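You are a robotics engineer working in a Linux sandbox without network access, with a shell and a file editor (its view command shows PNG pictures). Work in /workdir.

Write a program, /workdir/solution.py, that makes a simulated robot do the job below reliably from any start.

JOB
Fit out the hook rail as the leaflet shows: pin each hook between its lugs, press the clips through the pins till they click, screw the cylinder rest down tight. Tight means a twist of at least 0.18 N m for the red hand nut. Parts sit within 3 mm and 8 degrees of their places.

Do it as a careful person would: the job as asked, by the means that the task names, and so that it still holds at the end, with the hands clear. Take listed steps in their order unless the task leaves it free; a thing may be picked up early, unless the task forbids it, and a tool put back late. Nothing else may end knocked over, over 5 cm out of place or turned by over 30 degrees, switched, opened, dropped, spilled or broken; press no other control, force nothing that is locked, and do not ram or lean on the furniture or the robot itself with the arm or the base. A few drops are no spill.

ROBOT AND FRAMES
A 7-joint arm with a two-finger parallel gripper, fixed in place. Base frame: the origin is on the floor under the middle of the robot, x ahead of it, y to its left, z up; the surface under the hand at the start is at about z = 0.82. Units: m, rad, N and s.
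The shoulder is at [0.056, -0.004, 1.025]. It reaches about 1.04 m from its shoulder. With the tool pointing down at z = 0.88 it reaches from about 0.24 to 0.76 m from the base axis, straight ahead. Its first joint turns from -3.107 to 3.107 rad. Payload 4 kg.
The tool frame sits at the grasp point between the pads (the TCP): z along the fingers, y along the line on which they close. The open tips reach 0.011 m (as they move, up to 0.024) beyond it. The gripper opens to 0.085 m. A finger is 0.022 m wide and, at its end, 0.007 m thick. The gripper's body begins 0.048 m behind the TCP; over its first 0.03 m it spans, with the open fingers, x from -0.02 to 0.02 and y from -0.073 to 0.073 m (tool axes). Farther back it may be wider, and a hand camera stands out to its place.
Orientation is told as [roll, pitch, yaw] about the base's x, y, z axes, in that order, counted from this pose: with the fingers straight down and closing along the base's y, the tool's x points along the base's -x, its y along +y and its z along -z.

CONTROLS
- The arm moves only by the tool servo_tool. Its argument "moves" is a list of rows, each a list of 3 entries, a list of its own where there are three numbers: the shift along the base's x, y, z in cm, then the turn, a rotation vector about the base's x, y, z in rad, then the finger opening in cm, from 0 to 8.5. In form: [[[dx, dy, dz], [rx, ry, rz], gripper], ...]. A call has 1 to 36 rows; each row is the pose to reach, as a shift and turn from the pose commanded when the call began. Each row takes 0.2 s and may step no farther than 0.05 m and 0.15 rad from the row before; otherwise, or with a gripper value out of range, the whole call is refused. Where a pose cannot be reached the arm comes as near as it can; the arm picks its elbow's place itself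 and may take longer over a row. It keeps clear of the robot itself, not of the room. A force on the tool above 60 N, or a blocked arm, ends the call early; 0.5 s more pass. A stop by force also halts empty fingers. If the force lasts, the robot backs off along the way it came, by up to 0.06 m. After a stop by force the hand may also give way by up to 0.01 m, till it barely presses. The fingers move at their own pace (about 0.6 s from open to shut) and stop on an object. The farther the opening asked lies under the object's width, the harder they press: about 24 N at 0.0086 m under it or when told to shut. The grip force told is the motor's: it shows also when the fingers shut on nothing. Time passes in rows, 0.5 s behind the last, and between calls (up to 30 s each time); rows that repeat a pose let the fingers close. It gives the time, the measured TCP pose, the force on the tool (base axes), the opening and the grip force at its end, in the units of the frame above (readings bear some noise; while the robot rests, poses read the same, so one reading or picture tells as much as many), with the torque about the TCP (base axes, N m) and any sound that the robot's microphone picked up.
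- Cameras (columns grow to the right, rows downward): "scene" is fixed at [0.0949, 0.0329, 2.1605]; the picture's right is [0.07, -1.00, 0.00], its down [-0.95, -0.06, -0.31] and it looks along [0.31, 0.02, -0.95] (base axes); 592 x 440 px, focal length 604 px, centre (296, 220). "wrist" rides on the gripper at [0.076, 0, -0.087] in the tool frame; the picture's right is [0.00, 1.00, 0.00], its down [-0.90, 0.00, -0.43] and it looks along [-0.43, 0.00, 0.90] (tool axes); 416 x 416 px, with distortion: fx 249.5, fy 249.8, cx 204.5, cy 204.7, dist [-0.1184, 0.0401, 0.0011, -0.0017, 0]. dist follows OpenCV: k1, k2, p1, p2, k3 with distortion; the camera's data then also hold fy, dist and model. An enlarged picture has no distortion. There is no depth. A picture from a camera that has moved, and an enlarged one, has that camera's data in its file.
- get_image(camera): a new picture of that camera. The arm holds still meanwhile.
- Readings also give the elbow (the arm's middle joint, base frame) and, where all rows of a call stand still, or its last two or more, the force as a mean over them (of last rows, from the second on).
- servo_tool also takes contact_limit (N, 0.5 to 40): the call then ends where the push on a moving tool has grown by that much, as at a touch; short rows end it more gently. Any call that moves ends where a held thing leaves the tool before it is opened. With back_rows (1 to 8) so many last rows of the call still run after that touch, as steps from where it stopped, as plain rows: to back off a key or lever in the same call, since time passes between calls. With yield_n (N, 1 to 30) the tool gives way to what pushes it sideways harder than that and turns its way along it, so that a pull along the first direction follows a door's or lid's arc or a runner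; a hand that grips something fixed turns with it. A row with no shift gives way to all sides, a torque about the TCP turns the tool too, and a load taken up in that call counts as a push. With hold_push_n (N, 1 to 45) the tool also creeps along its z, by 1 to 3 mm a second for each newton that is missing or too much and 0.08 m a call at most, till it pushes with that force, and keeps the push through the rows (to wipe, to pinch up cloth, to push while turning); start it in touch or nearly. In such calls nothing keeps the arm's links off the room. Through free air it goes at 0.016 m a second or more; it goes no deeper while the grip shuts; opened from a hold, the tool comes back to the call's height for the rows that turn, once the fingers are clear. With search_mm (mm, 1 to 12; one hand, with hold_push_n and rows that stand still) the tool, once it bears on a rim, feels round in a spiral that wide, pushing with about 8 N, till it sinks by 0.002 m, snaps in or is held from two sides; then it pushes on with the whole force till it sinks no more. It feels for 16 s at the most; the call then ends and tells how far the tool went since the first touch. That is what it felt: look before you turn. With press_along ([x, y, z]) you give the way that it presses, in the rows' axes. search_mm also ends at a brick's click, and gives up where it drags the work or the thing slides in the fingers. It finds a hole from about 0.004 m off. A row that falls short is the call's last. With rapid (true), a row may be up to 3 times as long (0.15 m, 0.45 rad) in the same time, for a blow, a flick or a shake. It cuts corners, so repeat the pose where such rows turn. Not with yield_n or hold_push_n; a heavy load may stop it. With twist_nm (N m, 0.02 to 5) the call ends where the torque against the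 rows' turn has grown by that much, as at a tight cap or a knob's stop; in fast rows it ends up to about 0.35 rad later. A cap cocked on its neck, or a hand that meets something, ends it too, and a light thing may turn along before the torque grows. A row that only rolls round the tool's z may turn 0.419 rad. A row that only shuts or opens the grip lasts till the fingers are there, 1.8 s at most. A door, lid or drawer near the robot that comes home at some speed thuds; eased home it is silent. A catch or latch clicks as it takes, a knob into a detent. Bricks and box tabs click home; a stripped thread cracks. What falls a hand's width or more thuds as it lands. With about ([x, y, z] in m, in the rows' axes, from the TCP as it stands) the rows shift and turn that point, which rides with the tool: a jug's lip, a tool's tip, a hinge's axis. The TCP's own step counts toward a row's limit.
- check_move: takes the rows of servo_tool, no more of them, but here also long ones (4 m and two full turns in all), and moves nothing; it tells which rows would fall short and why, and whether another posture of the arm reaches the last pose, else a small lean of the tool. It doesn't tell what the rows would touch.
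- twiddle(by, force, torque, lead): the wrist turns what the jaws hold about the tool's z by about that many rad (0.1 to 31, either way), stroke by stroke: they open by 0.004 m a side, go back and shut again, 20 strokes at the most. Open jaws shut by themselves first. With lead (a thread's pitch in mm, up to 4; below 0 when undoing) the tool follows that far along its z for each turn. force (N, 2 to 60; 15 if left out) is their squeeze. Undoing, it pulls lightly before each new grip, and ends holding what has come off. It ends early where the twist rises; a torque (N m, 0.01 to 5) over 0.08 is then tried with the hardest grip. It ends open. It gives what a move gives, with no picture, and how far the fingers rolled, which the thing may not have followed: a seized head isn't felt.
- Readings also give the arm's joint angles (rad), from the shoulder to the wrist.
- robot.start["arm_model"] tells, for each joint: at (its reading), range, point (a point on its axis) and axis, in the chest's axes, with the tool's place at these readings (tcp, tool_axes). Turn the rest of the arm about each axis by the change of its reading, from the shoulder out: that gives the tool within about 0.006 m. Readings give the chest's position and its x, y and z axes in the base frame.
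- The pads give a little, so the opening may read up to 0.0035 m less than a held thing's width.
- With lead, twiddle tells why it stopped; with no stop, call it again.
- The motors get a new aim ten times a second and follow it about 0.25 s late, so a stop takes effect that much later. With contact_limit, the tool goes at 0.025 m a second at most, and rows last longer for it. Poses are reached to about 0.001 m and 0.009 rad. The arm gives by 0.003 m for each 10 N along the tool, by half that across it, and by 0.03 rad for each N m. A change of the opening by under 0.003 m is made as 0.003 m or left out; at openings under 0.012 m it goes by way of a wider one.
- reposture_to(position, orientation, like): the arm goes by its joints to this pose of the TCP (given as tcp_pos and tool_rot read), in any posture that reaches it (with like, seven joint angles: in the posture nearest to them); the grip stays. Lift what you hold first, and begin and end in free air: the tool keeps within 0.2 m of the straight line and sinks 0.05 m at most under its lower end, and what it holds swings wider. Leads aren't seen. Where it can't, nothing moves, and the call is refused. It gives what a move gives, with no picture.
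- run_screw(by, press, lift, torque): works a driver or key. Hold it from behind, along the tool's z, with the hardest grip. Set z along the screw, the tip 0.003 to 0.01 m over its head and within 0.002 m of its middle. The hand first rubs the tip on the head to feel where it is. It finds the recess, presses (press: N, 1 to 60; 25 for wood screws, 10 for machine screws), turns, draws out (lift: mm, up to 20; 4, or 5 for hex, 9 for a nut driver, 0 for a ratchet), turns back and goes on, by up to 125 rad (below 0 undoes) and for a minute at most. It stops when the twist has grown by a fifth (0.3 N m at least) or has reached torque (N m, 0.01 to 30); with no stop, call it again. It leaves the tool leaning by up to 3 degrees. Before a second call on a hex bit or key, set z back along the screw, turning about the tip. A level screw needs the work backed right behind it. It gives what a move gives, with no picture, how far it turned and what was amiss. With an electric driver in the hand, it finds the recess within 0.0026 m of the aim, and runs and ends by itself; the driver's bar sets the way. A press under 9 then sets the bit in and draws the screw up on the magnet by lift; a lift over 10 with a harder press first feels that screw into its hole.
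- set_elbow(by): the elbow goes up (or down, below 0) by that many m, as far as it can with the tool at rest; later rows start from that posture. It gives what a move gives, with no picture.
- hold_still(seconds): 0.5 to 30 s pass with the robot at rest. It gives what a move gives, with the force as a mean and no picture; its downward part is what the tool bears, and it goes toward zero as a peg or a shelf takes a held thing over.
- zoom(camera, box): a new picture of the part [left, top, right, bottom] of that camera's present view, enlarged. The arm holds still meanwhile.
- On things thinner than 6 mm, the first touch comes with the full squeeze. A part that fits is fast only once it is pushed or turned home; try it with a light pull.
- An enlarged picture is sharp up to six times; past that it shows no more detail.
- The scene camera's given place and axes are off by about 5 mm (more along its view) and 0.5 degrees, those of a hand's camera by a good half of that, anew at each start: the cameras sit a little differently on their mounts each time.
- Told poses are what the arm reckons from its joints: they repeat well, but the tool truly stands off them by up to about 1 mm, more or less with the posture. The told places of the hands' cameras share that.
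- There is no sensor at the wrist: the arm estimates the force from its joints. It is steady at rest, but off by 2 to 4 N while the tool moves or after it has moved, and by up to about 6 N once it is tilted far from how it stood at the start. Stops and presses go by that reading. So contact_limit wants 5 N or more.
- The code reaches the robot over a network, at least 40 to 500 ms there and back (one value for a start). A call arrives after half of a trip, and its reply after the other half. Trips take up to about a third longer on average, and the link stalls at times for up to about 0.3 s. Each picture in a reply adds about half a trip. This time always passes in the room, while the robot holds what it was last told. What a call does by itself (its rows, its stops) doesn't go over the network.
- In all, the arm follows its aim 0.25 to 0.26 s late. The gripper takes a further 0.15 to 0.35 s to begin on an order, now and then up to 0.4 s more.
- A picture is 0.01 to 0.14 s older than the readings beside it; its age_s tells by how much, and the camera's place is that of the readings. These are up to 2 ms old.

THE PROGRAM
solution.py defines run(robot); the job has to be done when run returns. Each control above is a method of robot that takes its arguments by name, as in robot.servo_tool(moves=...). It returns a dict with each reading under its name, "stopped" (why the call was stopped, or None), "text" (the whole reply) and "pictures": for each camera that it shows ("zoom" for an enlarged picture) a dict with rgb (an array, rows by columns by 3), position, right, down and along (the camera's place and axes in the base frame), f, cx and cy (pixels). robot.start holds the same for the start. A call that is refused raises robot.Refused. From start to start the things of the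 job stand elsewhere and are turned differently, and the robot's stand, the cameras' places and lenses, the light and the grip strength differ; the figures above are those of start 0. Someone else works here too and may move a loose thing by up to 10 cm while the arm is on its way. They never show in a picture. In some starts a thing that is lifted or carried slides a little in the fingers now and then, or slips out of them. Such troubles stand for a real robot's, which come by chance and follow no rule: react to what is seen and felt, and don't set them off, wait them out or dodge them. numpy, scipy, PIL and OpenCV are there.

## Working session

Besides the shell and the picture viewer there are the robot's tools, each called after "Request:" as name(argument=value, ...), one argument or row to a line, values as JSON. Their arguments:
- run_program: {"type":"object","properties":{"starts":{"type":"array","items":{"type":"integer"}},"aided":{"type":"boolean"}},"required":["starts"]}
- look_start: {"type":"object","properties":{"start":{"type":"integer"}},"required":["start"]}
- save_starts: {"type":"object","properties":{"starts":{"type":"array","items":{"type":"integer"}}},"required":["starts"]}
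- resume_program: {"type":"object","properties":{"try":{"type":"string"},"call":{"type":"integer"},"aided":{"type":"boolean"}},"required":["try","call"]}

Start 0 reads:
t: 0.0
tcp_pos: [0.459, 0.0272, 1.1156]
tool_rot: [0.0, 0.0, 0.0]
force: [0.0, 0.0, 0.0]
torque: [0.0, 0.0, 0.0]
opening: 0.0852
finger_force: 0.1
joint angles: [-0.712, 0.419, -1.21, 1.377, 0.391, 1.606, 2.69]
elbow: [0.1791, -0.1151, 1.412]
chest position: [-0.0, 0.0, 1.025]
chest axes: [[1.0, 0.0, 0.0], [0.0, 1.0, 0.0], [0.0, 0.0, 1.0]]
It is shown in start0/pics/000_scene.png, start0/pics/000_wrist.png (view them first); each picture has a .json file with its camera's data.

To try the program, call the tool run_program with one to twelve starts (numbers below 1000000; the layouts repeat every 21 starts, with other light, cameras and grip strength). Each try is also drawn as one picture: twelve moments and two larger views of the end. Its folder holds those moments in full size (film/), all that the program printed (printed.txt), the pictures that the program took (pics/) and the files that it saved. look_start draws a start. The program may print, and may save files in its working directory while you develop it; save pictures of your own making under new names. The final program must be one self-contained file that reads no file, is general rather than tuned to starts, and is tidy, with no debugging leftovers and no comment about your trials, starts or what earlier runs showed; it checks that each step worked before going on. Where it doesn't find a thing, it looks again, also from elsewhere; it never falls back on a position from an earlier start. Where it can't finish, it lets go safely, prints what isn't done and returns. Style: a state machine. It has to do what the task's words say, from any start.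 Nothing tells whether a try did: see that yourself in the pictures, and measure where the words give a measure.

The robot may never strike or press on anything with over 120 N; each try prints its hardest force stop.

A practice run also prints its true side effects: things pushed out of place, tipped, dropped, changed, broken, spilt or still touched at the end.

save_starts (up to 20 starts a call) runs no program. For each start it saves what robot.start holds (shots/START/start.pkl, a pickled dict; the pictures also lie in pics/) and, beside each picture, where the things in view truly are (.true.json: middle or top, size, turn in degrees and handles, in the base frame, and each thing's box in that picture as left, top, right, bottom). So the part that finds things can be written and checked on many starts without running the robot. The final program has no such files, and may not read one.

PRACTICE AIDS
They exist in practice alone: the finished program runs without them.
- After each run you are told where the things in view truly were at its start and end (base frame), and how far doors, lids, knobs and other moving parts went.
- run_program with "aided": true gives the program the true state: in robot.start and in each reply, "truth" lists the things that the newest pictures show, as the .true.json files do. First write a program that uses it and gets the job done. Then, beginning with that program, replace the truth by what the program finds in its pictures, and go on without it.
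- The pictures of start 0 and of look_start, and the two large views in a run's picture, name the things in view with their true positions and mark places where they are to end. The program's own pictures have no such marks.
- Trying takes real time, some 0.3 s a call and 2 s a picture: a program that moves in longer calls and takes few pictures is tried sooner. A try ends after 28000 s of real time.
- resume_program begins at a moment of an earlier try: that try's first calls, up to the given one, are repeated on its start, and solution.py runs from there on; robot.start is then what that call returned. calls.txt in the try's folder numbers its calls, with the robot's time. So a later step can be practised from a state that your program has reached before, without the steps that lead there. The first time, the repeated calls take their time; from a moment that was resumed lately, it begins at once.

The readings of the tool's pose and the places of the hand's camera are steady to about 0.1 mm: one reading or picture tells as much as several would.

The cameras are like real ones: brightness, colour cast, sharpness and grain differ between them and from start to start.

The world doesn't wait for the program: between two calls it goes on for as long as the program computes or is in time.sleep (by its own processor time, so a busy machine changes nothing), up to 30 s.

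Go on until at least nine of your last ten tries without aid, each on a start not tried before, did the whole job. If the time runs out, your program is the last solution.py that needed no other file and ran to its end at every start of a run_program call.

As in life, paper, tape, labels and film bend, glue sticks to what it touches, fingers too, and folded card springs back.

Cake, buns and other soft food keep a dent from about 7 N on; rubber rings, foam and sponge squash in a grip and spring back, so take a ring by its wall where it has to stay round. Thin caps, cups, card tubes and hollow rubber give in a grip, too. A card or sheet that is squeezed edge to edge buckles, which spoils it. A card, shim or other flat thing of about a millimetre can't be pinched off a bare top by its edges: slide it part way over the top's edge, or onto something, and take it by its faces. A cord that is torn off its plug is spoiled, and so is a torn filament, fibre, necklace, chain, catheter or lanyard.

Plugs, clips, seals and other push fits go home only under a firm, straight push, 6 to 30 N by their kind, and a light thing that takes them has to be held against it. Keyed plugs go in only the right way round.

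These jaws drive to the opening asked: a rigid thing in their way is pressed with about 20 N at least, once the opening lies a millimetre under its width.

```bash
cd /workdir; ls -laR . | head -50; cat start0/pics/*.json; nproc; python3 -c "import cv2, numpy, scipy; print(cv2.__version__, numpy.__version__, scipy.__version__)"
```

```text
.:
total 16
drwxr-xr-x  4 agent agent 4096 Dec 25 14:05 .
drwxr-xr-x 22 root  root  4096 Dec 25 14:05 ..
drwxr-xr-x  2 agent agent 4096 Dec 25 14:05 pics
drwxr-xr-x  3 agent agent 4096 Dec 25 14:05 start0

./pics:
total 8
drwxr-xr-x 2 agent agent 4096 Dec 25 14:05 .
drwxr-xr-x 4 agent agent 4096 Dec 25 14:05 ..

./start0:
total 12
drwxr-xr-x 3 agent agent 4096 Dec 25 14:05 .
drwxr-xr-x 4 agent agent 4096 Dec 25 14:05 ..
drwxr-xr-x 2 agent agent 4096 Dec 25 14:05 pics

./start0/pics:
total 572
drwxr-xr-x 2 agent agent   4096 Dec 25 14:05 .
drwxr-xr-x 3 agent agent   4096 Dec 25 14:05 ..
-rw-r--r-- 1 agent agent    196 Jan  1  1970 000_scene.json
-rw-r--r-- 1 agent agent 295398 Jan  1  1970 000_scene.png
-rw-r--r-- 1 agent agent    275 Jan  1  1970 000_wrist.json
-rw-r--r-- 1 agent agent 267186 Jan  1  1970 000_wrist.png
{"position": [0.0949, 0.0329, 2.1605], "right": [0.066, -0.9978, 0.0], "down": [-0.9499, -0.0628, -0.3061], "along": [0.3054, 0.0202, -0.952], "f": 604.4, "cx": 296.0, "cy": 220.0, "age_s": 0.028}{"position": [0.3837, 0.0269, 1.2018], "right": [0.0003, 1.0, -0.0013], "down": [0.9026, 0.0003, 0.4303], "along": [0.4303, -0.0012, -0.9026], "f": 249.5, "cx": 204.5, "cy": 204.7, "fy": 249.8, "dist": [-0.1184, 0.0401, 0.0011, -0.0017, 0], "model": "radial", "age_s": 0.045}2
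4.12.0 2.3.5 1.16.1
```

View /workdir/start0/pics/000_scene.png

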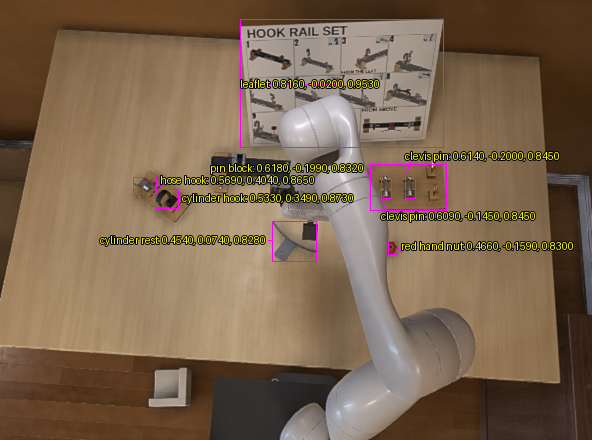

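View /workdir/start0/pics/000_wrist.png

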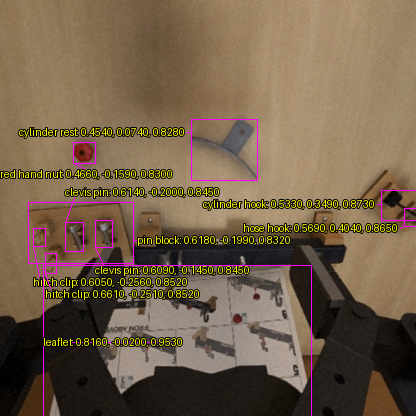

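Request:
save_starts(
  starts=[0,1,2,3,4,5,6,7,8,9,10,11,12,13,14,15,16,17,18,19],
)

```text
shots/0: start.pkl, pics/000_scene.true.json, pics/000_wrist.true.json
shots/1: start.pkl, pics/000_scene.true.json, pics/000_wrist.true.json
shots/2: start.pkl, pics/000_scene.true.json, pics/000_wrist.true.json
shots/3: start.pkl, pics/000_scene.true.json, pics/000_wrist.true.json
shots/4: start.pkl, pics/000_scene.true.json, pics/000_wrist.true.json
shots/5: start.pkl, pics/000_scene.true.json, pics/000_wrist.true.json
shots/6: start.pkl, pics/000_scene.true.json, pics/000_wrist.true.json
shots/7: start.pkl, pics/000_scene.true.json, pics/000_wrist.true.json
shots/8: start.pkl, pics/000_scene.true.json, pics/000_wrist.true.json
shots/9: start.pkl, pics/000_scene.true.json, pics/000_wrist.true.json
shots/10: start.pkl, pics/000_scene.true.json, pics/000_wrist.true.json
shots/11: start.pkl, pics/000_scene.true.json, pics/000_wrist.true.json
shots/12: start.pkl, pics/000_scene.true.json, pics/000_wrist.true.json
shots/13: start.pkl, pics/000_scene.true.json, pics/000_wrist.true.json
shots/14: start.pkl, pics/000_scene.true.json, pics/000_wrist.true.json
shots/15: start.pkl, pics/000_scene.true.json, pics/000_wrist.true.json
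shots/16: start.pkl, pics/000_scene.true.json, pics/000_wrist.true.json
shots/17: start.pkl, pics/000_scene.true.json, pics/000_wrist.true.json
shots/18: start.pkl, pics/000_scene.true.json, pics/000_wrist.true.json
shots/19: start.pkl, pics/000_scene.true.json, pics/000_wrist.true.json
```

Request:
look_start(
  start=1,
)

```text
t: 0.0
tcp_pos: [0.1186, 0.357, 1.1839]
tool_rot: [0.0, 0.0, 0.0]
force: [0.0, 0.0, 0.0]
torque: [0.0, 0.0, 0.0]
opening: 0.0852
finger_force: 0.0
joint angles: [1.457, 0.122, 0.065, 1.286, -0.007, 1.735, 1.745]
elbow: [0.0709, 0.051, 1.4421]
chest position: [0.0, 0.0, 1.0248]
chest axes: [[1.0, 0.0, 0.0], [0.0, 1.0, 0.0], [0.0, 0.0, 1.0]]
pictures: runs/002_start1/pics/000_scene.png, runs/002_start1/pics/000_wrist.png
```

View /workdir/runs/002_start1/pics/000_scene.png

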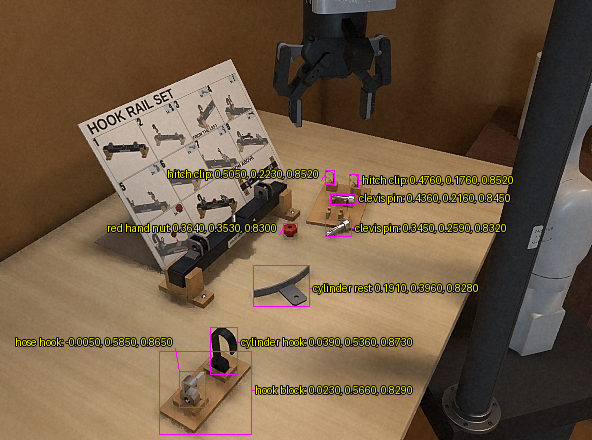

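```bash
cd /workdir; ls -R shots/1; cat shots/1/pics/000_scene.true.json; echo; python3 -c "
import pickle
d=pickle.load(open('shots/1/start.pkl','rb'))
for k,v in d.items():
    if k!='pictures': print(k,v)
print({k:list(v.keys()) for k,v in d['pictures'].items()})
"
```

```text
shots/1:
pics
start.pkl

shots/1/pics:
000_scene.json
000_scene.png
000_scene.true.json
000_wrist.json
000_wrist.png
000_wrist.true.json
{"time_s": 0.0, "things": [{"name": "cylinder hook", "centre": [0.039, 0.536, 0.873], "size": [0.012, 0.044, 0.091], "yaw": -47.0, "tilt": 0, "foot_top_z": [0.828, 0.919], "box": [210, 327, 237, 374]}, {"name": "clevis pin", "centre": [0.345, 0.259, 0.832], "size": [0.053, 0.022, 0.017], "yaw": 104.0, "tilt": 18, "foot_top_z": [0.815, 0.849], "box": [325, 219, 351, 236]}, {"name": "hose hook", "centre": [-0.005, 0.585, 0.865], "size": [0.012, 0.041, 0.075], "yaw": -47.0, "tilt": 0, "foot_top_z": [0.828, 0.903], "box": [179, 371, 205, 407]}, {"name": "clevis pin", "centre": [0.436, 0.216, 0.845], "size": [0.053, 0.022, 0.017], "yaw": 59.0, "tilt": 2, "foot_top_z": [0.836, 0.854], "box": [330, 194, 355, 204]}, {"name": "cylinder rest", "centre": [0.191, 0.396, 0.828], "size": [0.121, 0.063, 0.016], "yaw": 110.0, "tilt": 0, "foot_top_z": [0.82, 0.836], "box": [253, 265, 309, 306]}, {"name": "hitch clip", "centre": [0.476, 0.176, 0.852], "size": [0.002, 0.021, 0.048], "yaw": -31.0, "tilt": 2, "foot_top_z": [0.827, 0.876], "box": [349, 174, 358, 187]}, {"name": "hitch clip", "centre": [0.505, 0.223, 0.852], "size": [0.002, 0.021, 0.048], "yaw": -31.0, "tilt": 2, "foot_top_z": [0.827, 0.876], "box": [325, 170, 334, 184]}, {"name": "red hand nut", "centre": [0.364, 0.353, 0.83], "size": [0.03, 0.026, 0.02], "yaw": -61.0, "tilt": 0, "foot_top_z": [0.82, 0.84], "box":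 [283, 223, 297, 237]}, {"name": "hook block", "centre": [0.023, 0.566, 0.829], "size": [0.13, 0.064, 0.018], "yaw": -47.0, "tilt": 0, "foot_top_z": [0.82, 0.838], "box": [159, 351, 251, 434]}]}
stopped None
text t: 0.0
tcp_pos: [0.1186, 0.357, 1.1839]
tool_rot: [0.0, 0.0, 0.0]
force: [0.0, 0.0, 0.0]
torque: [0.0, 0.0, 0.0]
opening: 0.0852
finger_force: 0.0
joint angles: [1.457, 0.122, 0.065, 1.286, -0.007, 1.735, 1.745]
elbow: [0.0709, 0.051, 1.4421]
chest position: [0.0, 0.0, 1.0248]
chest axes: [[1.0, 0.0, 0.0], [0.0, 1.0, 0.0], [0.0, 0.0, 1.0]]
t 0.0
tcp_pos [0.1186, 0.357, 1.1839]
tool_rot [0.0, 0.0, 0.0]
force [0.0, 0.0, 0.0]
torque [0.0, 0.0, 0.0]
opening 0.0852
finger_force 0.0
joint angles [1.457, 0.122, 0.065, 1.286, -0.007, 1.735, 1.745]
elbow [0.0709, 0.051, 1.4421]
chest position [0.0, 0.0, 1.0248]
chest axes [[1.0, 0.0, 0.0], [0.0, 1.0, 0.0], [0.0, 0.0, 1.0]]
arm_model {'at': [1.45822, 0.12165, 0.06388, 1.28648, -0.00768, 1.73416, 1.74585], 'range': [[-3.05433, 3.05433], [-2.19911, 2.19911], [-3.05433, 3.05433], [0.03491, 2.53073], [-3.05433, 3.05433], [-2.04204, 2.04204], [-3.05433, 3.05433]], 'point': [[0.06, 0.0, -0.1284], [0.0653, -0.0006, 0.0], [0.0745, 0.0241, 0.2088], [0.0711, 0.0505, 0.4176], [0.1006, 0.2542, 0.4513], [0.1186, 0.3572, 0.4685], [0.1184, 0.3571, 0.3011]], 'axis': [[0.0, 0.0, 1.0], [-0.9937, 0.1124, 0.0], [-0.0136, -0.1206, -0.9926], [-0.9845, 0.175, -0.0077], [-0.1715, -0.9718, -0.1621], [-0.9848, 0.1738, -0.0002], [-0.0002, 0.0006, 1.0]], 'slides': [False, False, False, False, False, False, False], 'tcp': [0.1185, 0.357, 0.159], 'tool_axes': [[-1.0, -0.0004, -0.0002], [-0.0004, 1.0, -0.0006], [0.0002, -0.0006, -1.0]]}
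{'scene': ['position', 'right', 'down', 'along', 'f', 'cx', 'cy', 'age_s', 'rgb'], 'wrist': ['position', 'right', 'down', 'along', 'f', 'cx', 'cy', 'fy', 'dist', 'model', 'age_s', 'rgb']}
```

```bash
cd /workdir; mkdir -p tmp; cat > tmp/mont.py <<'E'
import pickle, numpy as np, cv2, json
for cam in ['scene','wrist']:
  for g in range(0,20,6 if cam=='scene' else 12):
    ims=[]
    for s in range(g,min(20,g+(6 if cam=='scene' else 12))):
        d=pickle.load(open(f'shots/{s}/start.pkl','rb'))
        im=np.ascontiguousarray(d['pictures'][cam]['rgb'][:,:,::-1])
        cv2.putText(im,str(s),(5,25),0,0.8,(0,255,0),2)
        ims.append(im)
    H=max(i.shape[0] for i in ims);W=max(i.shape[1] for i in ims)
    nc=3 if cam=='scene' else 4
    M=np.zeros((H*((len(ims)+nc-1)//nc),W*nc,3),np.uint8)
    for k,i in enumerate(ims): M[H*(k//nc):H*(k//nc)+i.shape[0],W*(k%nc):W*(k%nc)+i.shape[1]]=i
    cv2.imwrite(f'tmp/m_{cam}_{g}.png',M)
for s in range(20):
    d=pickle.load(open(f'shots/{s}/start.pkl','rb'))
    print('==',s,d['tcp_pos'],d['tool_rot'],d['chest position'])
    for c,p in d['pictures'].items(): print('   ',c,p['position'],p['along'],p['rgb'].shape,p['f'],p.get('dist'))
    T={}
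    for c in ['scene','wrist']:
        for t in json.load(open(f'shots/{s}/pics/000_{c}.true.json'))['things']:
            T[(t['name'],tuple(t.get('centre',t.get('top'))))]=t
    for k in sorted(T): 
        t=dict(T[k]); t.pop('box'); print('      ',*t.values())
E
python3 tmp/mont.py
```

```text
== 0 [0.459, 0.0272, 1.1156] [0.0, 0.0, 0.0] [-0.0, 0.0, 1.025]
    scene [0.0949 0.0329 2.1605] [ 0.3054  0.0202 -0.952 ] (440, 592, 3) 604.4 None
    wrist [0.3837 0.0269 1.2018] [ 0.4303 -0.0012 -0.9026] (416, 416, 3) 249.5 [-0.1184  0.0401  0.0011 -0.0017  0.    ]
       clevis pin [0.609, -0.145, 0.845] [0.053, 0.022, 0.017] 5.0 2 [0.836, 0.854]
       clevis pin [0.614, -0.2, 0.845] [0.053, 0.022, 0.017] 5.0 2 [0.836, 0.854]
       cylinder hook [0.533, 0.349, 0.873] [0.012, 0.044, 0.091] -122.0 0 [0.828, 0.919]
       cylinder rest [0.454, 0.074, 0.828] [0.121, 0.063, 0.016] 58.0 0 [0.82, 0.836]
       hitch clip [0.605, -0.256, 0.852] [0.002, 0.021, 0.048] -85.0 2 [0.827, 0.876]
       hitch clip [0.661, -0.251, 0.852] [0.002, 0.021, 0.048] -85.0 2 [0.827, 0.876]
       hose hook [0.569, 0.404, 0.865] [0.012, 0.041, 0.075] -122.0 0 [0.828, 0.903]
       leaflet [0.816, -0.02, 0.953] [0.42, 0.193, 0.265] -84.0 0 [0.82, 1.085]
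       pin block [0.618, -0.199, 0.832] [0.17, 0.11, 0.025] -85.0 0 [0.82, 0.845]
       red hand nut [0.466, -0.159, 0.83] [0.03, 0.026, 0.02] -23.0 0 [0.82, 0.84]
== 1 [0.1186, 0.357, 1.1839] [0.0, 0.0, 0.0] [0.0, 0.0, 1.0248]
    scene [-0.493   0.5626  1.4559] [ 0.7962 -0.2183 -0.5643] (440, 592, 3) 534.6 None
    wrist [0.0417 0.3564 1.2701] [ 4.304e-01  3.000e-04 -9.026e-01] (416, 416, 3) 249.5 [-0.1184  0.0401  0.0011 -0.0017  0.    ]
       clevis pin [0.345, 0.259, 0.832] [0.053, 0.022, 0.017] 104.0 18 [0.815, 0.849]
       clevis pin [0.436, 0.216, 0.845] [0.053, 0.022, 0.017] 59.0 2 [0.836, 0.854]
       cylinder hook [0.039, 0.536, 0.873] [0.012, 0.044, 0.091] -47.0 0 [0.828, 0.919]
       cylinder rest [0.191, 0.396, 0.828] [0.121, 0.063, 0.016] 110.0 0 [0.82, 0.836]
       hitch clip [0.476, 0.176, 0.852] [0.002, 0.021, 0.048] -31.0 2 [0.827, 0.876]
       hitch clip [0.505, 0.223, 0.852] [0.002, 0.021, 0.048] -31.0 2 [0.827, 0.876]
       hook block [0.023, 0.566, 0.829] [0.13, 0.064, 0.018] -47.0 0 [0.82, 0.838]
       hose hook [-0.005, 0.585, 0.865] [0.012, 0.041, 0.075] -47.0 0 [0.828, 0.903]
       red hand nut [0.364, 0.353, 0.83] [0.03, 0.026, 0.02] -61.0 0 [0.82, 0.84]
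== 2 [0.3829, 0.2546, 1.1546] [0.0, 0.0, 0.0] [-0.0001, 0.0003, 1.0247]
    scene [0.0715 0.3282 1.8492] [ 0.1366  0.057  -0.989 ] (440, 592, 3) 471.6 None
    wrist [0.3057 0.2543 1.2408] [ 4.310e-01 -4.000e-04 -9.024e-01] (416, 416, 3) 249.5 [-0.1184  0.0401  0.0011 -0.0017  0.    ]
       clevis pin [0.448, 0.259, 0.83] [0.053, 0.022, 0.017] 74.0 27 [0.814, 0.845]
       clevis pin [0.49, 0.155, 0.845] [0.053, 0.022, 0.017] 25.0 2 [0.836, 0.854]Traceback (most recent call last):
  File "/workdir/tmp/mont.py", line 24, in <module>
    t=dict(T[k]); t.pop('box'); print('      ',*t.values())
                  ~~~~~^^^^^^^
KeyError: 'box'
```

```bash
cd /workdir; sed -i "s/t.pop('box')/t.pop('box',None)/" tmp/mont.py; python3 tmp/mont.py | cut -c1-170
```

```text
== 0 [0.459, 0.0272, 1.1156] [0.0, 0.0, 0.0] [-0.0, 0.0, 1.025]
    scene [0.0949 0.0329 2.1605] [ 0.3054  0.0202 -0.952 ] (440, 592, 3) 604.4 None
    wrist [0.3837 0.0269 1.2018] [ 0.4303 -0.0012 -0.9026] (416, 416, 3) 249.5 [-0.1184  0.0401  0.0011 -0.0017  0.    ]
       clevis pin [0.609, -0.145, 0.845] [0.053, 0.022, 0.017] 5.0 2 [0.836, 0.854]
       clevis pin [0.614, -0.2, 0.845] [0.053, 0.022, 0.017] 5.0 2 [0.836, 0.854]
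       cylinder hook [0.533, 0.349, 0.873] [0.012, 0.044, 0.091] -122.0 0 [0.828, 0.919]
       cylinder rest [0.454, 0.074, 0.828] [0.121, 0.063, 0.016] 58.0 0 [0.82, 0.836]
       hitch clip [0.605, -0.256, 0.852] [0.002, 0.021, 0.048] -85.0 2 [0.827, 0.876]
       hitch clip [0.661, -0.251, 0.852] [0.002, 0.021, 0.048] -85.0 2 [0.827, 0.876]
       hose hook [0.569, 0.404, 0.865] [0.012, 0.041, 0.075] -122.0 0 [0.828, 0.903]
       leaflet [0.816, -0.02, 0.953] [0.42, 0.193, 0.265] -84.0 0 [0.82, 1.085]
       pin block [0.618, -0.199, 0.832] [0.17, 0.11, 0.025] -85.0 0 [0.82, 0.845]
       red hand nut [0.466, -0.159, 0.83] [0.03, 0.026, 0.02] -23.0 0 [0.82, 0.84]
== 1 [0.1186, 0.357, 1.1839] [0.0, 0.0, 0.0] [0.0, 0.0, 1.0248]
    scene [-0.493   0.5626  1.4559] [ 0.7962 -0.2183 -0.5643] (440, 592, 3) 534.6 None
    wrist [0.0417 0.3564 1.2701] [ 4.304e-01  3.000e-04 -9.026e-01] (416, 416, 3) 249.5 [-0.1184  0.0401  0.0011 -0.0017  0.    ]
       clevis pin [0.345, 0.259, 0.832] [0.053, 0.022, 0.017] 104.0 18 [0.815, 0.849]
       clevis pin [0.436, 0.216, 0.845] [0.053, 0.022, 0.017] 59.0 2 [0.836, 0.854]
       cylinder hook [0.039, 0.536, 0.873] [0.012, 0.044, 0.091] -47.0 0 [0.828, 0.919]
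       cylinder rest [0.191, 0.396, 0.828] [0.121, 0.063, 0.016] 110.0 0 [0.82, 0.836]
       hitch clip [0.476, 0.176, 0.852] [0.002, 0.021, 0.048] -31.0 2 [0.827, 0.876]
       hitch clip [0.505, 0.223, 0.852] [0.002, 0.021, 0.048] -31.0 2 [0.827, 0.876]
       hook block [0.023, 0.566, 0.829] [0.13, 0.064, 0.018] -47.0 0 [0.82, 0.838]
       hose hook [-0.005, 0.585, 0.865] [0.012, 0.041, 0.075] -47.0 0 [0.828, 0.903]
       red hand nut [0.364, 0.353, 0.83] [0.03, 0.026, 0.02] -61.0 0 [0.82, 0.84]
== 2 [0.3829, 0.2546, 1.1546] [0.0, 0.0, 0.0] [-0.0001, 0.0003, 1.0247]
    scene [0.0715 0.3282 1.8492] [ 0.1366  0.057  -0.989 ] (440, 592, 3) 471.6 None
    wrist [0.3057 0.2543 1.2408] [ 4.310e-01 -4.000e-04 -9.024e-01] (416, 416, 3) 249.5 [-0.1184  0.0401  0.0011 -0.0017  0.    ]
       clevis pin [0.448, 0.259, 0.83] [0.053, 0.022, 0.017] 74.0 27 [0.814, 0.845]
       clevis pin [0.49, 0.155, 0.845] [0.053, 0.022, 0.017] 25.0 2 [0.836, 0.854]
       cylinder hook [0.094, 0.512, 0.873] [0.012, 0.044, 0.091] -83.0 0 [0.828, 0.919]
       cylinder rest [0.32, 0.387, 0.828] [0.121, 0.063, 0.016] -80.0 0 [0.82, 0.836]
       hitch clip [0.501, 0.1, 0.852] [0.002, 0.021, 0.048] -65.0 2 [0.827, 0.876]
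       hitch clip [0.552, 0.124, 0.852] [0.002, 0.021, 0.048] -65.0 2 [0.827, 0.876]
       hose hook [0.088, 0.578, 0.865] [0.012, 0.041, 0.075] -83.0 0 [0.828, 0.903]
       leaflet [0.498, 0.613, 0.953] [0.42, 0.193, 0.265] -52.0 0 [0.82, 1.085]
       pin block [0.494, 0.157, 0.832] [0.17, 0.11, 0.025] -65.0 0 [0.82, 0.845]
       red hand nut [0.388, 0.497, 0.83] [0.03, 0.026, 0.02] 161.0 0 [0.82, 0.84]
== 3 [0.3581, -0.115, 1.1494] [0.0, 0.0, 0.0] [-0.0, 0.0, 1.0247]
    scene [ 0.2832 -0.1346  1.8374] [ 0.2485  0.341  -0.9066] (440, 592, 3) 505.5 None
    wrist [ 0.281  -0.1146  1.2356] [ 0.4303  0.001  -0.9026] (416, 416, 3) 249.5 [-0.1184  0.0401  0.0011 -0.0017  0.    ]
       clevis pin [0.642, -0.132, 0.845] [0.053, 0.022, 0.017] -30.0 2 [0.836, 0.854]
       clevis pin [0.67, -0.085, 0.845] [0.053, 0.022, 0.017] -30.0 2 [0.836, 0.854]
       cylinder hook [0.511, 0.427, 0.873] [0.012, 0.044, 0.091] -53.0 0 [0.828, 0.919]
       cylinder rest [0.475, 0.164, 0.828] [0.121, 0.063, 0.016] 45.0 0 [0.82, 0.836]
       hitch clip [0.602, -0.173, 0.852] [0.002, 0.021, 0.048] -120.0 2 [0.827, 0.876]
       hitch clip [0.651, -0.201, 0.852] [0.002, 0.021, 0.048] -120.0 2 [0.827, 0.876]
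       hose hook [0.473, 0.48, 0.865] [0.012, 0.041, 0.075] -53.0 0 [0.828, 0.903]
       pin block [0.645, -0.134, 0.832] [0.17, 0.11, 0.025] -120.0 0 [0.82, 0.845]
       red hand nut [0.683, 0.179, 0.83] [0.03, 0.026, 0.02] -61.0 0 [0.82, 0.84]
== 4 [0.499, 0.2139, 1.1019] [0.0, -0.002, -0.002] [0.0001, -0.0, 1.0248]
    scene [ 0.4015 -0.3053  1.8236] [ 0.1476  0.22   -0.9643] (440, 592, 3) 376.9 None
    wrist [0.4227 0.2146 1.1881] [ 0.4317 -0.0018 -0.902 ] (416, 416, 3) 249.5 [-0.1184  0.0401  0.0011 -0.0017  0.    ]
       clevis pin [0.554, -0.313, 0.845] [0.053, 0.022, 0.017] -27.0 2 [0.836, 0.854]
       clevis pin [0.576, -0.196, 0.83] [0.053, 0.022, 0.017] 92.0 24 [0.814, 0.845]
       cylinder hook [0.671, 0.158, 0.873] [0.012, 0.044, 0.091] -84.0 0 [0.828, 0.919]
       cylinder rest [0.563, -0.014, 0.828] [0.121, 0.063, 0.016] -40.0 0 [0.82, 0.836]
       hook block [0.676, 0.192, 0.829] [0.13, 0.064, 0.018] -84.0 0 [0.82, 0.838]
       hose hook [0.665, 0.224, 0.865] [0.012, 0.041, 0.075] -84.0 0 [0.828, 0.903]
       red hand nut [0.764, -0.331, 0.83] [0.03, 0.026, 0.02] 38.0 0 [0.82, 0.84]
== 5 [-0.003, 0.3763, 1.1716] [0.0, 0.0, 0.0] [-0.0002, -0.0001, 1.0248]
    scene [0.1553 0.2808 1.8526] [ 0.2232  0.1395 -0.9647] (440, 592, 3) 518.8 None
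    wrist [-0.0788  0.3758  1.2579] [ 4.299e-01 -1.000e-04 -9.029e-01] (416, 416, 3) 249.5 [-0.1184  0.0401  0.0011 -0.0017  0.    ]
       clevis pin [0.543, 0.274, 0.845] [0.053, 0.022, 0.017] 64.0 2 [0.836, 0.854]
       clevis pin [0.592, 0.25, 0.845] [0.053, 0.022, 0.017] 64.0 2 [0.836, 0.854]
       cylinder hook [0.105, 0.562, 0.873] [0.012, 0.044, 0.091] -55.0 0 [0.828, 0.919]
       cylinder rest [0.344, 0.429, 0.828] [0.121, 0.063, 0.016] 65.0 0 [0.82, 0.836]
       hitch clip [0.636, 0.214, 0.852] [0.002, 0.021, 0.048] -26.0 2 [0.827, 0.876]
       hitch clip [0.66, 0.265, 0.852] [0.002, 0.021, 0.048] -26.0 2 [0.827, 0.876]
       hook block [0.094, 0.594, 0.829] [0.13, 0.064, 0.018] -55.0 0 [0.82, 0.838]
       hose hook [0.069, 0.617, 0.865] [0.012, 0.041, 0.075] -55.0 0 [0.828, 0.903]
       red hand nut [0.541, 0.386, 0.83] [0.03, 0.026, 0.02] 142.0 0 [0.82, 0.84]
== 6 [0.1116, 0.3594, 1.1453] [0.002, 0.0, 0.001] [-0.0, -0.0001, 1.0247]
    scene [ 0.631  -0.2714  1.4288] [-0.3351  0.7462 -0.5752] (440, 592, 3) 529.2 None
    wrist [0.0355 0.3598 1.2314] [ 4.309e-01  8.000e-04 -9.024e-01] (416, 416, 3) 249.5 [-0.1184  0.0401  0.0011 -0.0017  0.    ]
       clevis pin [0.413, 0.224, 0.834] [0.053, 0.022, 0.017] -63.0 11 [0.82, 0.847]
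       clevis pin [0.502, 0.199, 0.845] [0.053, 0.022, 0.017] 67.0 2 [0.836, 0.854]
       cylinder hook [0.217, 0.542, 0.873] [0.012, 0.044, 0.091] -14.0 0 [0.828, 0.919]
       cylinder rest [0.318, 0.399, 0.828] [0.121, 0.063, 0.016] 2.0 0 [0.82, 0.836]
       hitch clip [0.547, 0.165, 0.852] [0.002, 0.021, 0.048] -23.0 2 [0.827, 0.876]
       hitch clip [0.569, 0.217, 0.852] [0.002, 0.021, 0.048] -23.0 2 [0.827, 0.876]
       hook block [0.187, 0.558, 0.829] [0.13, 0.064, 0.018] -14.0 0 [0.82, 0.838]
       hose hook [0.153, 0.559, 0.865] [0.012, 0.041, 0.075] -14.0 0 [0.828, 0.903]
       red hand nut [0.478, 0.477, 0.83] [0.03, 0.026, 0.02] 134.0 0 [0.82, 0.84]
== 7 [0.0022, 0.3763, 1.1586] [0.002, 0.0, 0.0] [-0.0002, 0.0001, 1.0248]
    scene [0.1422 0.2165 1.8769] [ 0.1611  0.1152 -0.9802] (440, 592, 3) 511.7 None
    wrist [-0.0743  0.3756  1.2454] [ 4.294e-01  6.000e-04 -9.031e-01] (416, 416, 3) 249.5 [-0.1184  0.0401  0.0011 -0.0017  0.    ]
       clevis pin [0.543, 0.293, 0.828] [0.053, 0.022, 0.017] 6.0 2 [0.818, 0.838]
       clevis pin [0.612, 0.213, 0.845] [0.053, 0.022, 0.017] 43.0 2 [0.836, 0.854]
       cylinder hook [0.223, 0.61, 0.873] [0.012, 0.044, 0.091] -12.0 0 [0.828, 0.919]
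       cylinder rest [0.187, 0.411, 0.828] [0.121, 0.063, 0.016] -29.0 0 [0.82, 0.836]
       hitch clip [0.64, 0.164, 0.852] [0.002, 0.021, 0.048] -47.0 2 [0.827, 0.876]
       hitch clip [0.681, 0.203, 0.852] [0.002, 0.021, 0.048] -47.0 2 [0.827, 0.876]
       hose hook [0.159, 0.625, 0.865] [0.012, 0.041, 0.075] -12.0 0 [0.828, 0.903]
       red hand nut [0.322, 0.342, 0.83] [0.03, 0.026, 0.02] -24.0 0 [0.82, 0.84]
== 8 [0.4574, 0.0467, 1.1112] [0.002, 0.0, 0.0] [0.0, -0.0002, 1.0248]
    scene [ 0.1512 -0.2694  1.8287] [ 0.3229  0.0578 -0.9447] (440, 592, 3) 405.1 None
    wrist [0.3809 0.0471 1.1977] [ 0.4312  0.0032 -0.9022] (416, 416, 3) 249.5 [-0.1184  0.0401  0.0011 -0.0017  0.    ]
       clevis pin [0.35, -0.432, 0.845] [0.053, 0.022, 0.017] -82.0 2 [0.836, 0.854]
       clevis pin [0.471, -0.434, 0.827] [0.053, 0.022, 0.017] -96.0 135 [0.809, 0.845]
       cylinder hook [0.652, 0.019, 0.873] [0.012, 0.044, 0.091] -134.0 0 [0.828, 0.919]
       cylinder rest [0.585, -0.116, 0.828] [0.121, 0.063, 0.016] -145.0 0 [0.82, 0.836]
       hook block [0.681, 0.037, 0.829] [0.13, 0.064, 0.018] -134.0 0 [0.82, 0.838]
       hose hook [0.699, 0.066, 0.865] [0.012, 0.041, 0.075] -134.0 0 [0.828, 0.903]
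       red hand nut [0.502, -0.174, 0.83] [0.03, 0.026, 0.02] 78.0 0 [0.82, 0.84]
== 9 [0.394, 0.2371, 1.1742] [0.0, 0.0, -0.001] [0.0001, -0.0002, 1.0249]
    scene [0.1972 0.1038 1.8763] [ 0.1404  0.2293 -0.9632] (440, 592, 3) 492.9 None
    wrist [0.3169 0.2374 1.2603] [ 4.309e-01 -3.000e-04 -9.024e-01] (416, 416, 3) 249.5 [-0.1184  0.0401  0.0011 -0.0017  0.    ]
       clevis pin [0.522, 0.252, 0.828] [0.053, 0.022, 0.017] 179.0 2 [0.818, 0.838]
       clevis pin [0.612, 0.177, 0.845] [0.053, 0.022, 0.017] 35.0 2 [0.836, 0.854]
       cylinder hook [0.17, 0.59, 0.873] [0.012, 0.044, 0.091] -33.0 0 [0.828, 0.919]
       cylinder rest [0.194, 0.384, 0.828] [0.121, 0.063, 0.016] 97.0 0 [0.82, 0.836]
       hitch clip [0.632, 0.124, 0.852] [0.002, 0.021, 0.048] -55.0 2 [0.827, 0.876]
       hitch clip [0.678, 0.156, 0.852] [0.002, 0.021, 0.048] -55.0 2 [0.827, 0.876]
       hose hook [0.116, 0.628, 0.865] [0.012, 0.041, 0.075] -33.0 0 [0.828, 0.903]
       pin block [0.615, 0.18, 0.832] [0.17, 0.11, 0.025] -55.0 0 [0.82, 0.845]
       red hand nut [0.368, 0.346, 0.83] [0.03, 0.026, 0.02] -119.0 0 [0.82, 0.84]
== 10 [0.3451, -0.1506, 1.2035] [0.001, 0.0, 0.0] [0.0, 0.0, 1.025]
    scene [0.2172 0.1034 1.8693] [ 0.2258  0.0217 -0.9739] (440, 592, 3) 461.6 None
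    wrist [ 0.2686 -0.1515  1.2896] [ 0.4302  0.0017 -0.9027] (416, 416, 3) 249.5 [-0.1184  0.0401  0.0011 -0.0017  0.    ]
       clevis pin [0.5, -0.215, 0.845] [0.053, 0.022, 0.017] 0.0 2 [0.836, 0.854]
       clevis pin [0.521, -0.094, 0.828] [0.053, 0.022, 0.017] 165.0 2 [0.818, 0.838]
       cylinder hook [0.52, 0.368, 0.873] [0.012, 0.044, 0.091] -111.0 0 [0.828, 0.919]
       cylinder rest [0.368, 0.174, 0.828] [0.121, 0.063, 0.016] 167.0 0 [0.82, 0.836]
       hitch clip [0.487, -0.27, 0.852] [0.002, 0.021, 0.048] -90.0 2 [0.827, 0.876]
       hitch clip [0.543, -0.27, 0.852] [0.002, 0.021, 0.048] -90.0 2 [0.827, 0.876]
       hose hook [0.545, 0.429, 0.865] [0.012, 0.041, 0.075] -111.0 0 [0.828, 0.903]
       pin block [0.504, -0.215, 0.832] [0.17, 0.11, 0.025] -90.0 0 [0.82, 0.845]
       red hand nut [0.629, -0.242, 0.83] [0.03, 0.026, 0.02] -112.0 0 [0.82, 0.84]
== 11 [0.1791, 0.331, 1.1663] [0.0, 0.0, 0.0] [0.0, -0.0, 1.0248]
    scene [-0.3571  0.3264  1.5385] [ 0.7777  0.0808 -0.6234] (440, 592, 3) 551.9 None
    wrist [0.1022 0.3304 1.2527] [ 4.300e-01  1.000e-04 -9.029e-01] (416, 416, 3) 249.5 [-0.1184  0.0401  0.0011 -0.0017  0.    ]
       clevis pin [0.486, 0.257, 0.836] [0.053, 0.022, 0.017] 56.0 2 [0.826, 0.846]
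       clevis pin [0.553, 0.218, 0.845] [0.053, 0.022, 0.017] 48.0 2 [0.836, 0.854]
       cylinder hook [0.251, 0.645, 0.873] [0.012, 0.044, 0.091] -48.0 0 [0.828, 0.919]
       cylinder rest [0.328, 0.396, 0.828] [0.121, 0.063, 0.016] -17.0 0 [0.82, 0.836]
       hitch clip [0.585, 0.171, 0.852] [0.002, 0.021, 0.048] -42.0 2 [0.827, 0.876]
       hitch clip [0.622, 0.212, 0.852] [0.002, 0.021, 0.048] -42.0 2 [0.827, 0.876]
       hose hook [0.208, 0.695, 0.865] [0.012, 0.041, 0.075] -48.0 0 [0.828, 0.903]
       red hand nut [0.172, 0.347, 0.83] [0.03, 0.026, 0.02] -92.0 0 [0.82, 0.84]
== 12 [0.1667, 0.3371, 1.1943] [0.0, 0.0, 0.0] [-0.0001, -0.0002, 1.0247]
    scene [0.1909 0.2442 1.8651] [ 0.0581  0.1557 -0.9861] (440, 592, 3) 504.2 None
    wrist [0.0906 0.3377 1.2803] [ 4.300e-01 -3.000e-04 -9.029e-01] (416, 416, 3) 249.5 [-0.1184  0.0401  0.0011 -0.0017  0.    ]
       clevis pin [0.473, 0.251, 0.836] [0.053, 0.022, 0.017] 135.0 2 [0.826, 0.846]
       clevis pin [0.491, 0.32, 0.845] [0.053, 0.022, 0.017] 14.0 2 [0.836, 0.854]
       cylinder hook [0.068, 0.589, 0.873] [0.012, 0.044, 0.091] -28.0 0 [0.828, 0.919]
       cylinder rest [0.249, 0.403, 0.828] [0.121, 0.063, 0.016] -165.0 0 [0.82, 0.836]
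       hitch clip [0.504, 0.21, 0.852] [0.002, 0.021, 0.048] -76.0 2 [0.827, 0.876]
       hitch clip [0.559, 0.224, 0.852] [0.002, 0.021, 0.048] -76.0 2 [0.827, 0.876]
       hose hook [0.01, 0.622, 0.865] [0.012, 0.041, 0.075] -28.0 0 [0.828, 0.903]
       red hand nut [0.367, 0.337, 0.83] [0.03, 0.026, 0.02] 157.0 0 [0.82, 0.84]
== 13 [0.3705, 0.0703, 1.1601] [-0.004, -0.005, -0.002] [-0.0001, 0.0001, 1.0246]
    scene [ 0.2438 -0.0512  2.2145] [ 0.0752  0.2506 -0.9652] (440, 592, 3) 604.4 None
    wrist [0.293  0.0705 1.246 ] [ 0.4357 -0.0024 -0.9   ] (416, 416, 3) 249.5 [-0.1184  0.0401  0.0011 -0.0017  0.    ]
       clevis pin [0.597, 0.156, 0.845] [0.053, 0.022, 0.017] 31.0 2 [0.836, 0.854]
       clevis pin [0.625, 0.108, 0.845] [0.053, 0.022, 0.017] 31.0 2 [0.836, 0.854]
       cylinder hook [0.174, 0.478, 0.873] [0.012, 0.044, 0.091] -19.0 0 [0.828, 0.919]
       cylinder rest [0.343, 0.346, 0.828] [0.121, 0.063, 0.016] 88.0 0 [0.82, 0.836]
       hitch clip [0.641, 0.054, 0.852] [0.002, 0.021, 0.048] -59.0 2 [0.827, 0.876]
       hitch clip [0.689, 0.083, 0.852] [0.002, 0.021, 0.048] -59.0 2 [0.827, 0.876]
       hose hook [0.112, 0.501, 0.865] [0.012, 0.041, 0.075] -19.0 0 [0.828, 0.903]
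       pin block [0.628, 0.111, 0.832] [0.17, 0.11, 0.025] -59.0 0 [0.82, 0.845]
       red hand nut [0.659, 0.251, 0.83] [0.03, 0.026, 0.02] 97.0 0 [0.82, 0.84]
== 14 [-0.0285, 0.3752, 1.1741] [0.0, 0.0, 0.0] [-0.0002, -0.0, 1.0247]
    scene [0.2393 0.0405 1.8453] [ 0.07    0.4063 -0.911 ] (440, 592, 3) 461.9 None
    wrist [-0.1042  0.3753  1.2604] [ 0.4302  0.0012 -0.9027] (416, 416, 3) 249.5 [-0.1184  0.0401  0.0011 -0.0017  0.    ]
       clevis pin [0.406, 0.309, 0.826] [0.053, 0.022, 0.017] 135.0 171 [0.814, 0.839]
       clevis pin [0.628, 0.271, 0.845] [0.053, 0.022, 0.017] 73.0 2 [0.836, 0.854]
       cylinder hook [0.086, 0.491, 0.873] [0.012, 0.044, 0.091] -64.0 0 [0.828, 0.919]
       cylinder rest [0.249, 0.472, 0.828] [0.121, 0.063, 0.016] 11.0 0 [0.82, 0.836]
       hitch clip [0.676, 0.242, 0.852] [0.002, 0.021, 0.048] -17.0 2 [0.827, 0.876]
       hitch clip [0.692, 0.295, 0.852] [0.002, 0.021, 0.048] -17.0 2 [0.827, 0.876]
       hook block [0.08, 0.525, 0.829] [0.13, 0.064, 0.018] -64.0 0 [0.82, 0.838]
       hose hook [0.059, 0.551, 0.865] [0.012, 0.041, 0.075] -64.0 0 [0.828, 0.903]
       red hand nut [0.294, 0.372, 0.83] [0.03, 0.026, 0.02] 2.0 0 [0.82, 0.84]
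== 15 [0.3143, -0.2874, 1.1118] [0.0, 0.0, 0.002] [0.0, 0.0002, 1.0248]
    scene [0.5507 0.5762 1.4396] [-0.0399 -0.8408 -0.5398] (440, 592, 3) 539.1 None
    wrist [ 0.2383 -0.2871  1.1981] [ 4.308e-01 -1.000e-04 -9.025e-01] (416, 416, 3) 249.5 [-0.1184  0.0401  0.0011 -0.0017  0.    ]
       clevis pin [0.369, -0.529, 0.845] [0.053, 0.022, 0.017] -34.0 2 [0.836, 0.854]
       clevis pin [0.4, -0.484, 0.845] [0.053, 0.022, 0.017] -34.0 2 [0.836, 0.854]
       cylinder hook [0.658, 0.041, 0.873] [0.012, 0.044, 0.091] -135.0 0 [0.828, 0.919]
       cylinder rest [0.568, -0.094, 0.828] [0.121, 0.063, 0.016] -124.0 0 [0.82, 0.836]
       hitch clip [0.327, -0.567, 0.852] [0.002, 0.021, 0.048] -124.0 2 [0.827, 0.876]
       hitch clip [0.373, -0.599, 0.852] [0.002, 0.021, 0.048] -124.0 2 [0.827, 0.876]
       hose hook [0.706, 0.087, 0.865] [0.012, 0.041, 0.075] -135.0 0 [0.828, 0.903]
       pin block [0.373, -0.532, 0.832] [0.17, 0.11, 0.025] -124.0 0 [0.82, 0.845]
       red hand nut [0.419, -0.156, 0.83] [0.03, 0.026, 0.02] -77.0 0 [0.82, 0.84]
== 16 [0.2879, 0.2417, 1.1758] [0.0, 0.0, 0.0] [0.0001, 0.0002, 1.0247]
    scene [-0.043   0.4158  1.7949] [ 0.2411 -0.0159 -0.9704] (440, 592, 3) 422.2 None
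    wrist [0.2117 0.2425 1.2623] [ 4.303e-01 -7.000e-04 -9.027e-01] (416, 416, 3) 249.5 [-0.1184  0.0401  0.0011 -0.0017  0.    ]
       clevis pin [0.275, 0.228, 0.831] [0.053, 0.022, 0.017] -51.0 124 [0.816, 0.846]
       clevis pin [0.379, 0.246, 0.845] [0.053, 0.022, 0.017] 81.0 2 [0.836, 0.854]
       cylinder hook [0.057, 0.512, 0.873] [0.012, 0.044, 0.091] -80.0 0 [0.828, 0.919]
       cylinder rest [0.262, 0.437, 0.828] [0.121, 0.063, 0.016] 14.0 0 [0.82, 0.836]
       hitch clip [0.431, 0.224, 0.852] [0.002, 0.021, 0.048] -9.0 2 [0.827, 0.876]
       hitch clip [0.439, 0.279, 0.852] [0.002, 0.021, 0.048] -9.0 2 [0.827, 0.876]
       hose hook [0.047, 0.577, 0.865] [0.012, 0.041, 0.075] -80.0 0 [0.828, 0.903]
       pin block [0.379, 0.25, 0.832] [0.17, 0.11, 0.025] -9.0 0 [0.82, 0.845]
       red hand nut [0.185, 0.329, 0.83] [0.03, 0.026, 0.02] 23.0 0 [0.82, 0.84]
== 17 [0.2715, 0.2604, 1.1174] [0.0, -0.002, 0.0] [0.0001, -0.0, 1.0247]
    scene [ 0.6965 -0.3616  1.4935] [-0.328   0.7197 -0.612 ] (440, 592, 3) 504.7 None
    wrist [0.1947 0.261  1.2036] [ 0.4325 -0.0012 -0.9016] (416, 416, 3) 249.5 [-0.1184  0.0401  0.0011 -0.0017  0.    ]
       clevis pin [0.551, 0.267, 0.828] [0.053, 0.022, 0.017] -155.0 2 [0.818, 0.838]
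       clevis pin [0.602, 0.122, 0.845] [0.053, 0.022, 0.017] -154.0 9 [0.835, 0.855]
       cylinder hook [0.224, 0.541, 0.873] [0.012, 0.044, 0.091] -37.0 0 [0.828, 0.919]
       cylinder rest [0.378, 0.342, 0.828] [0.121, 0.063, 0.016] 151.0 0 [0.82, 0.836]
       hitch clip [0.625, 0.074, 0.852] [0.002, 0.021, 0.048] -68.0 2 [0.827, 0.876]
       hitch clip [0.677, 0.095, 0.852] [0.002, 0.021, 0.048] -68.0 2 [0.827, 0.876]
       hook block [0.203, 0.568, 0.829] [0.13, 0.064, 0.018] -37.0 0 [0.82, 0.838]
       hose hook [0.172, 0.582, 0.865] [0.012, 0.041, 0.075] -37.0 0 [0.828, 0.903]
       red hand nut [0.627, 0.301, 0.83] [0.03, 0.026, 0.02] -87.0 0 [0.82, 0.84]
== 18 [-0.0365, 0.4373, 1.0756] [0.0, 0.0, 0.0] [-0.0, 0.0001, 1.0248]
    scene [0.2663 0.1393 1.8237] [ 0.0078  0.2563 -0.9666] (440, 592, 3) 412.5 None
    wrist [-0.1128  0.4368  1.1617] [ 4.292e-01 -4.000e-04 -9.032e-01] (416, 416, 3) 249.5 [-0.1184  0.0401  0.0011 -0.0017  0.    ]
       clevis pin [0.391, 0.292, 0.832] [0.053, 0.022, 0.017] 92.0 17 [0.816, 0.849]
       clevis pin [0.42, 0.203, 0.833] [0.053, 0.022, 0.017] 88.0 77 [0.819, 0.847]
       cylinder hook [0.162, 0.656, 0.873] [0.012, 0.044, 0.091] -21.0 0 [0.828, 0.919]
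       cylinder rest [0.333, 0.402, 0.828] [0.121, 0.063, 0.016] -6.0 0 [0.82, 0.836]
       hook block [0.134, 0.676, 0.829] [0.13, 0.064, 0.018] -21.0 0 [0.82, 0.838]
       hose hook [0.101, 0.681, 0.865] [0.012, 0.041, 0.075] -21.0 0 [0.828, 0.903]
       red hand nut [0.608, 0.262, 0.83] [0.03, 0.026, 0.02] -70.0 0 [0.82, 0.84]
== 19 [0.3708, 0.2717, 1.1338] [0.002, 0.0, 0.0] [0.0001, -0.0, 1.0249]
    scene [-0.3046  0.5608  1.6412] [ 0.6029 -0.1466 -0.7842] (440, 592, 3) 524.4 None
    wrist [0.2952 0.2715 1.2199] [ 0.4312  0.0018 -0.9022] (416, 416, 3) 249.5 [-0.1184  0.0401  0.0011 -0.0017  0.    ]
       clevis pin [0.499, 0.213, 0.845] [0.053, 0.022, 0.017] 66.0 2 [0.836, 0.854]
       clevis pin [0.549, 0.191, 0.845] [0.053, 0.022, 0.017] 66.0 2 [0.836, 0.854]
       cylinder hook [0.137, 0.642, 0.873] [0.012, 0.044, 0.091] -30.0 0 [0.828, 0.919]
       cylinder rest [0.259, 0.434, 0.828] [0.121, 0.063, 0.016] -128.0 0 [0.82, 0.836]
       hitch clip [0.593, 0.155, 0.852] [0.002, 0.021, 0.048] -24.0 2 [0.827, 0.876]
       hitch clip [0.616, 0.206, 0.852] [0.002, 0.021, 0.048] -24.0 2 [0.827, 0.876]
       hose hook [0.08, 0.677, 0.865] [0.012, 0.041, 0.075] -30.0 0 [0.828, 0.903]
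       leaflet [0.422, 0.656, 0.953] [0.42, 0.193, 0.265] -50.0 0 [0.82, 1.085]
       pin block [0.55, 0.194, 0.832] [0.17, 0.11, 0.025] -24.0 0 [0.82, 0.845]
       red hand nut [0.683, 0.394, 0.83] [0.03, 0.026, 0.02] -88.0 0 [0.82, 0.84]
```

View /workdir/tmp/m_scene_0.png

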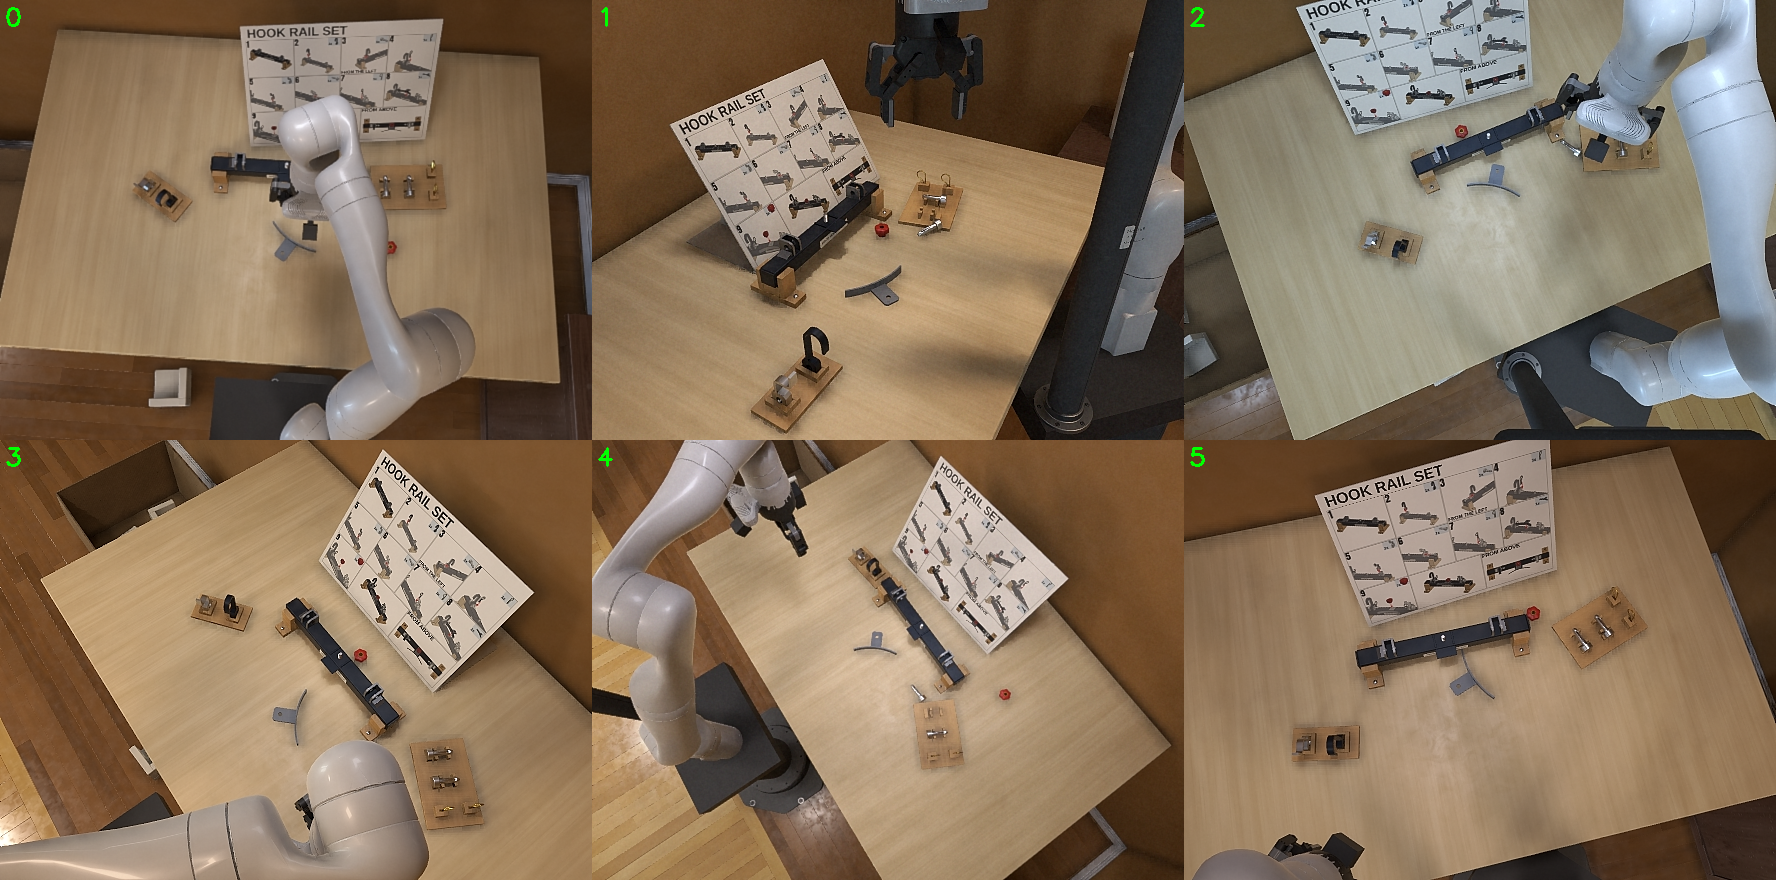

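```bash
cd /workdir; cat > solution.py <<'E'
import numpy as np
def run(robot):
    for box in [[125,0,255,100],[250,0,380,100],[135,85,265,185],[250,65,380,165],[165,160,265,250],[215,165,315,240],[280,155,380,230],[365,140,470,230],[100,265,185,335],[255,205,325,265]]:
        r=robot.zoom(camera='scene',box=box)
        p=r['pictures']['zoom']
        print(box,p['rgb'].shape,{k:v for k,v in p.items() if k!='rgb'})
    print(r['text'])
    print(r.keys())
    print(robot.start['truth'])
    print([a for a in dir(robot)])
E
```

```text
(no output)
```

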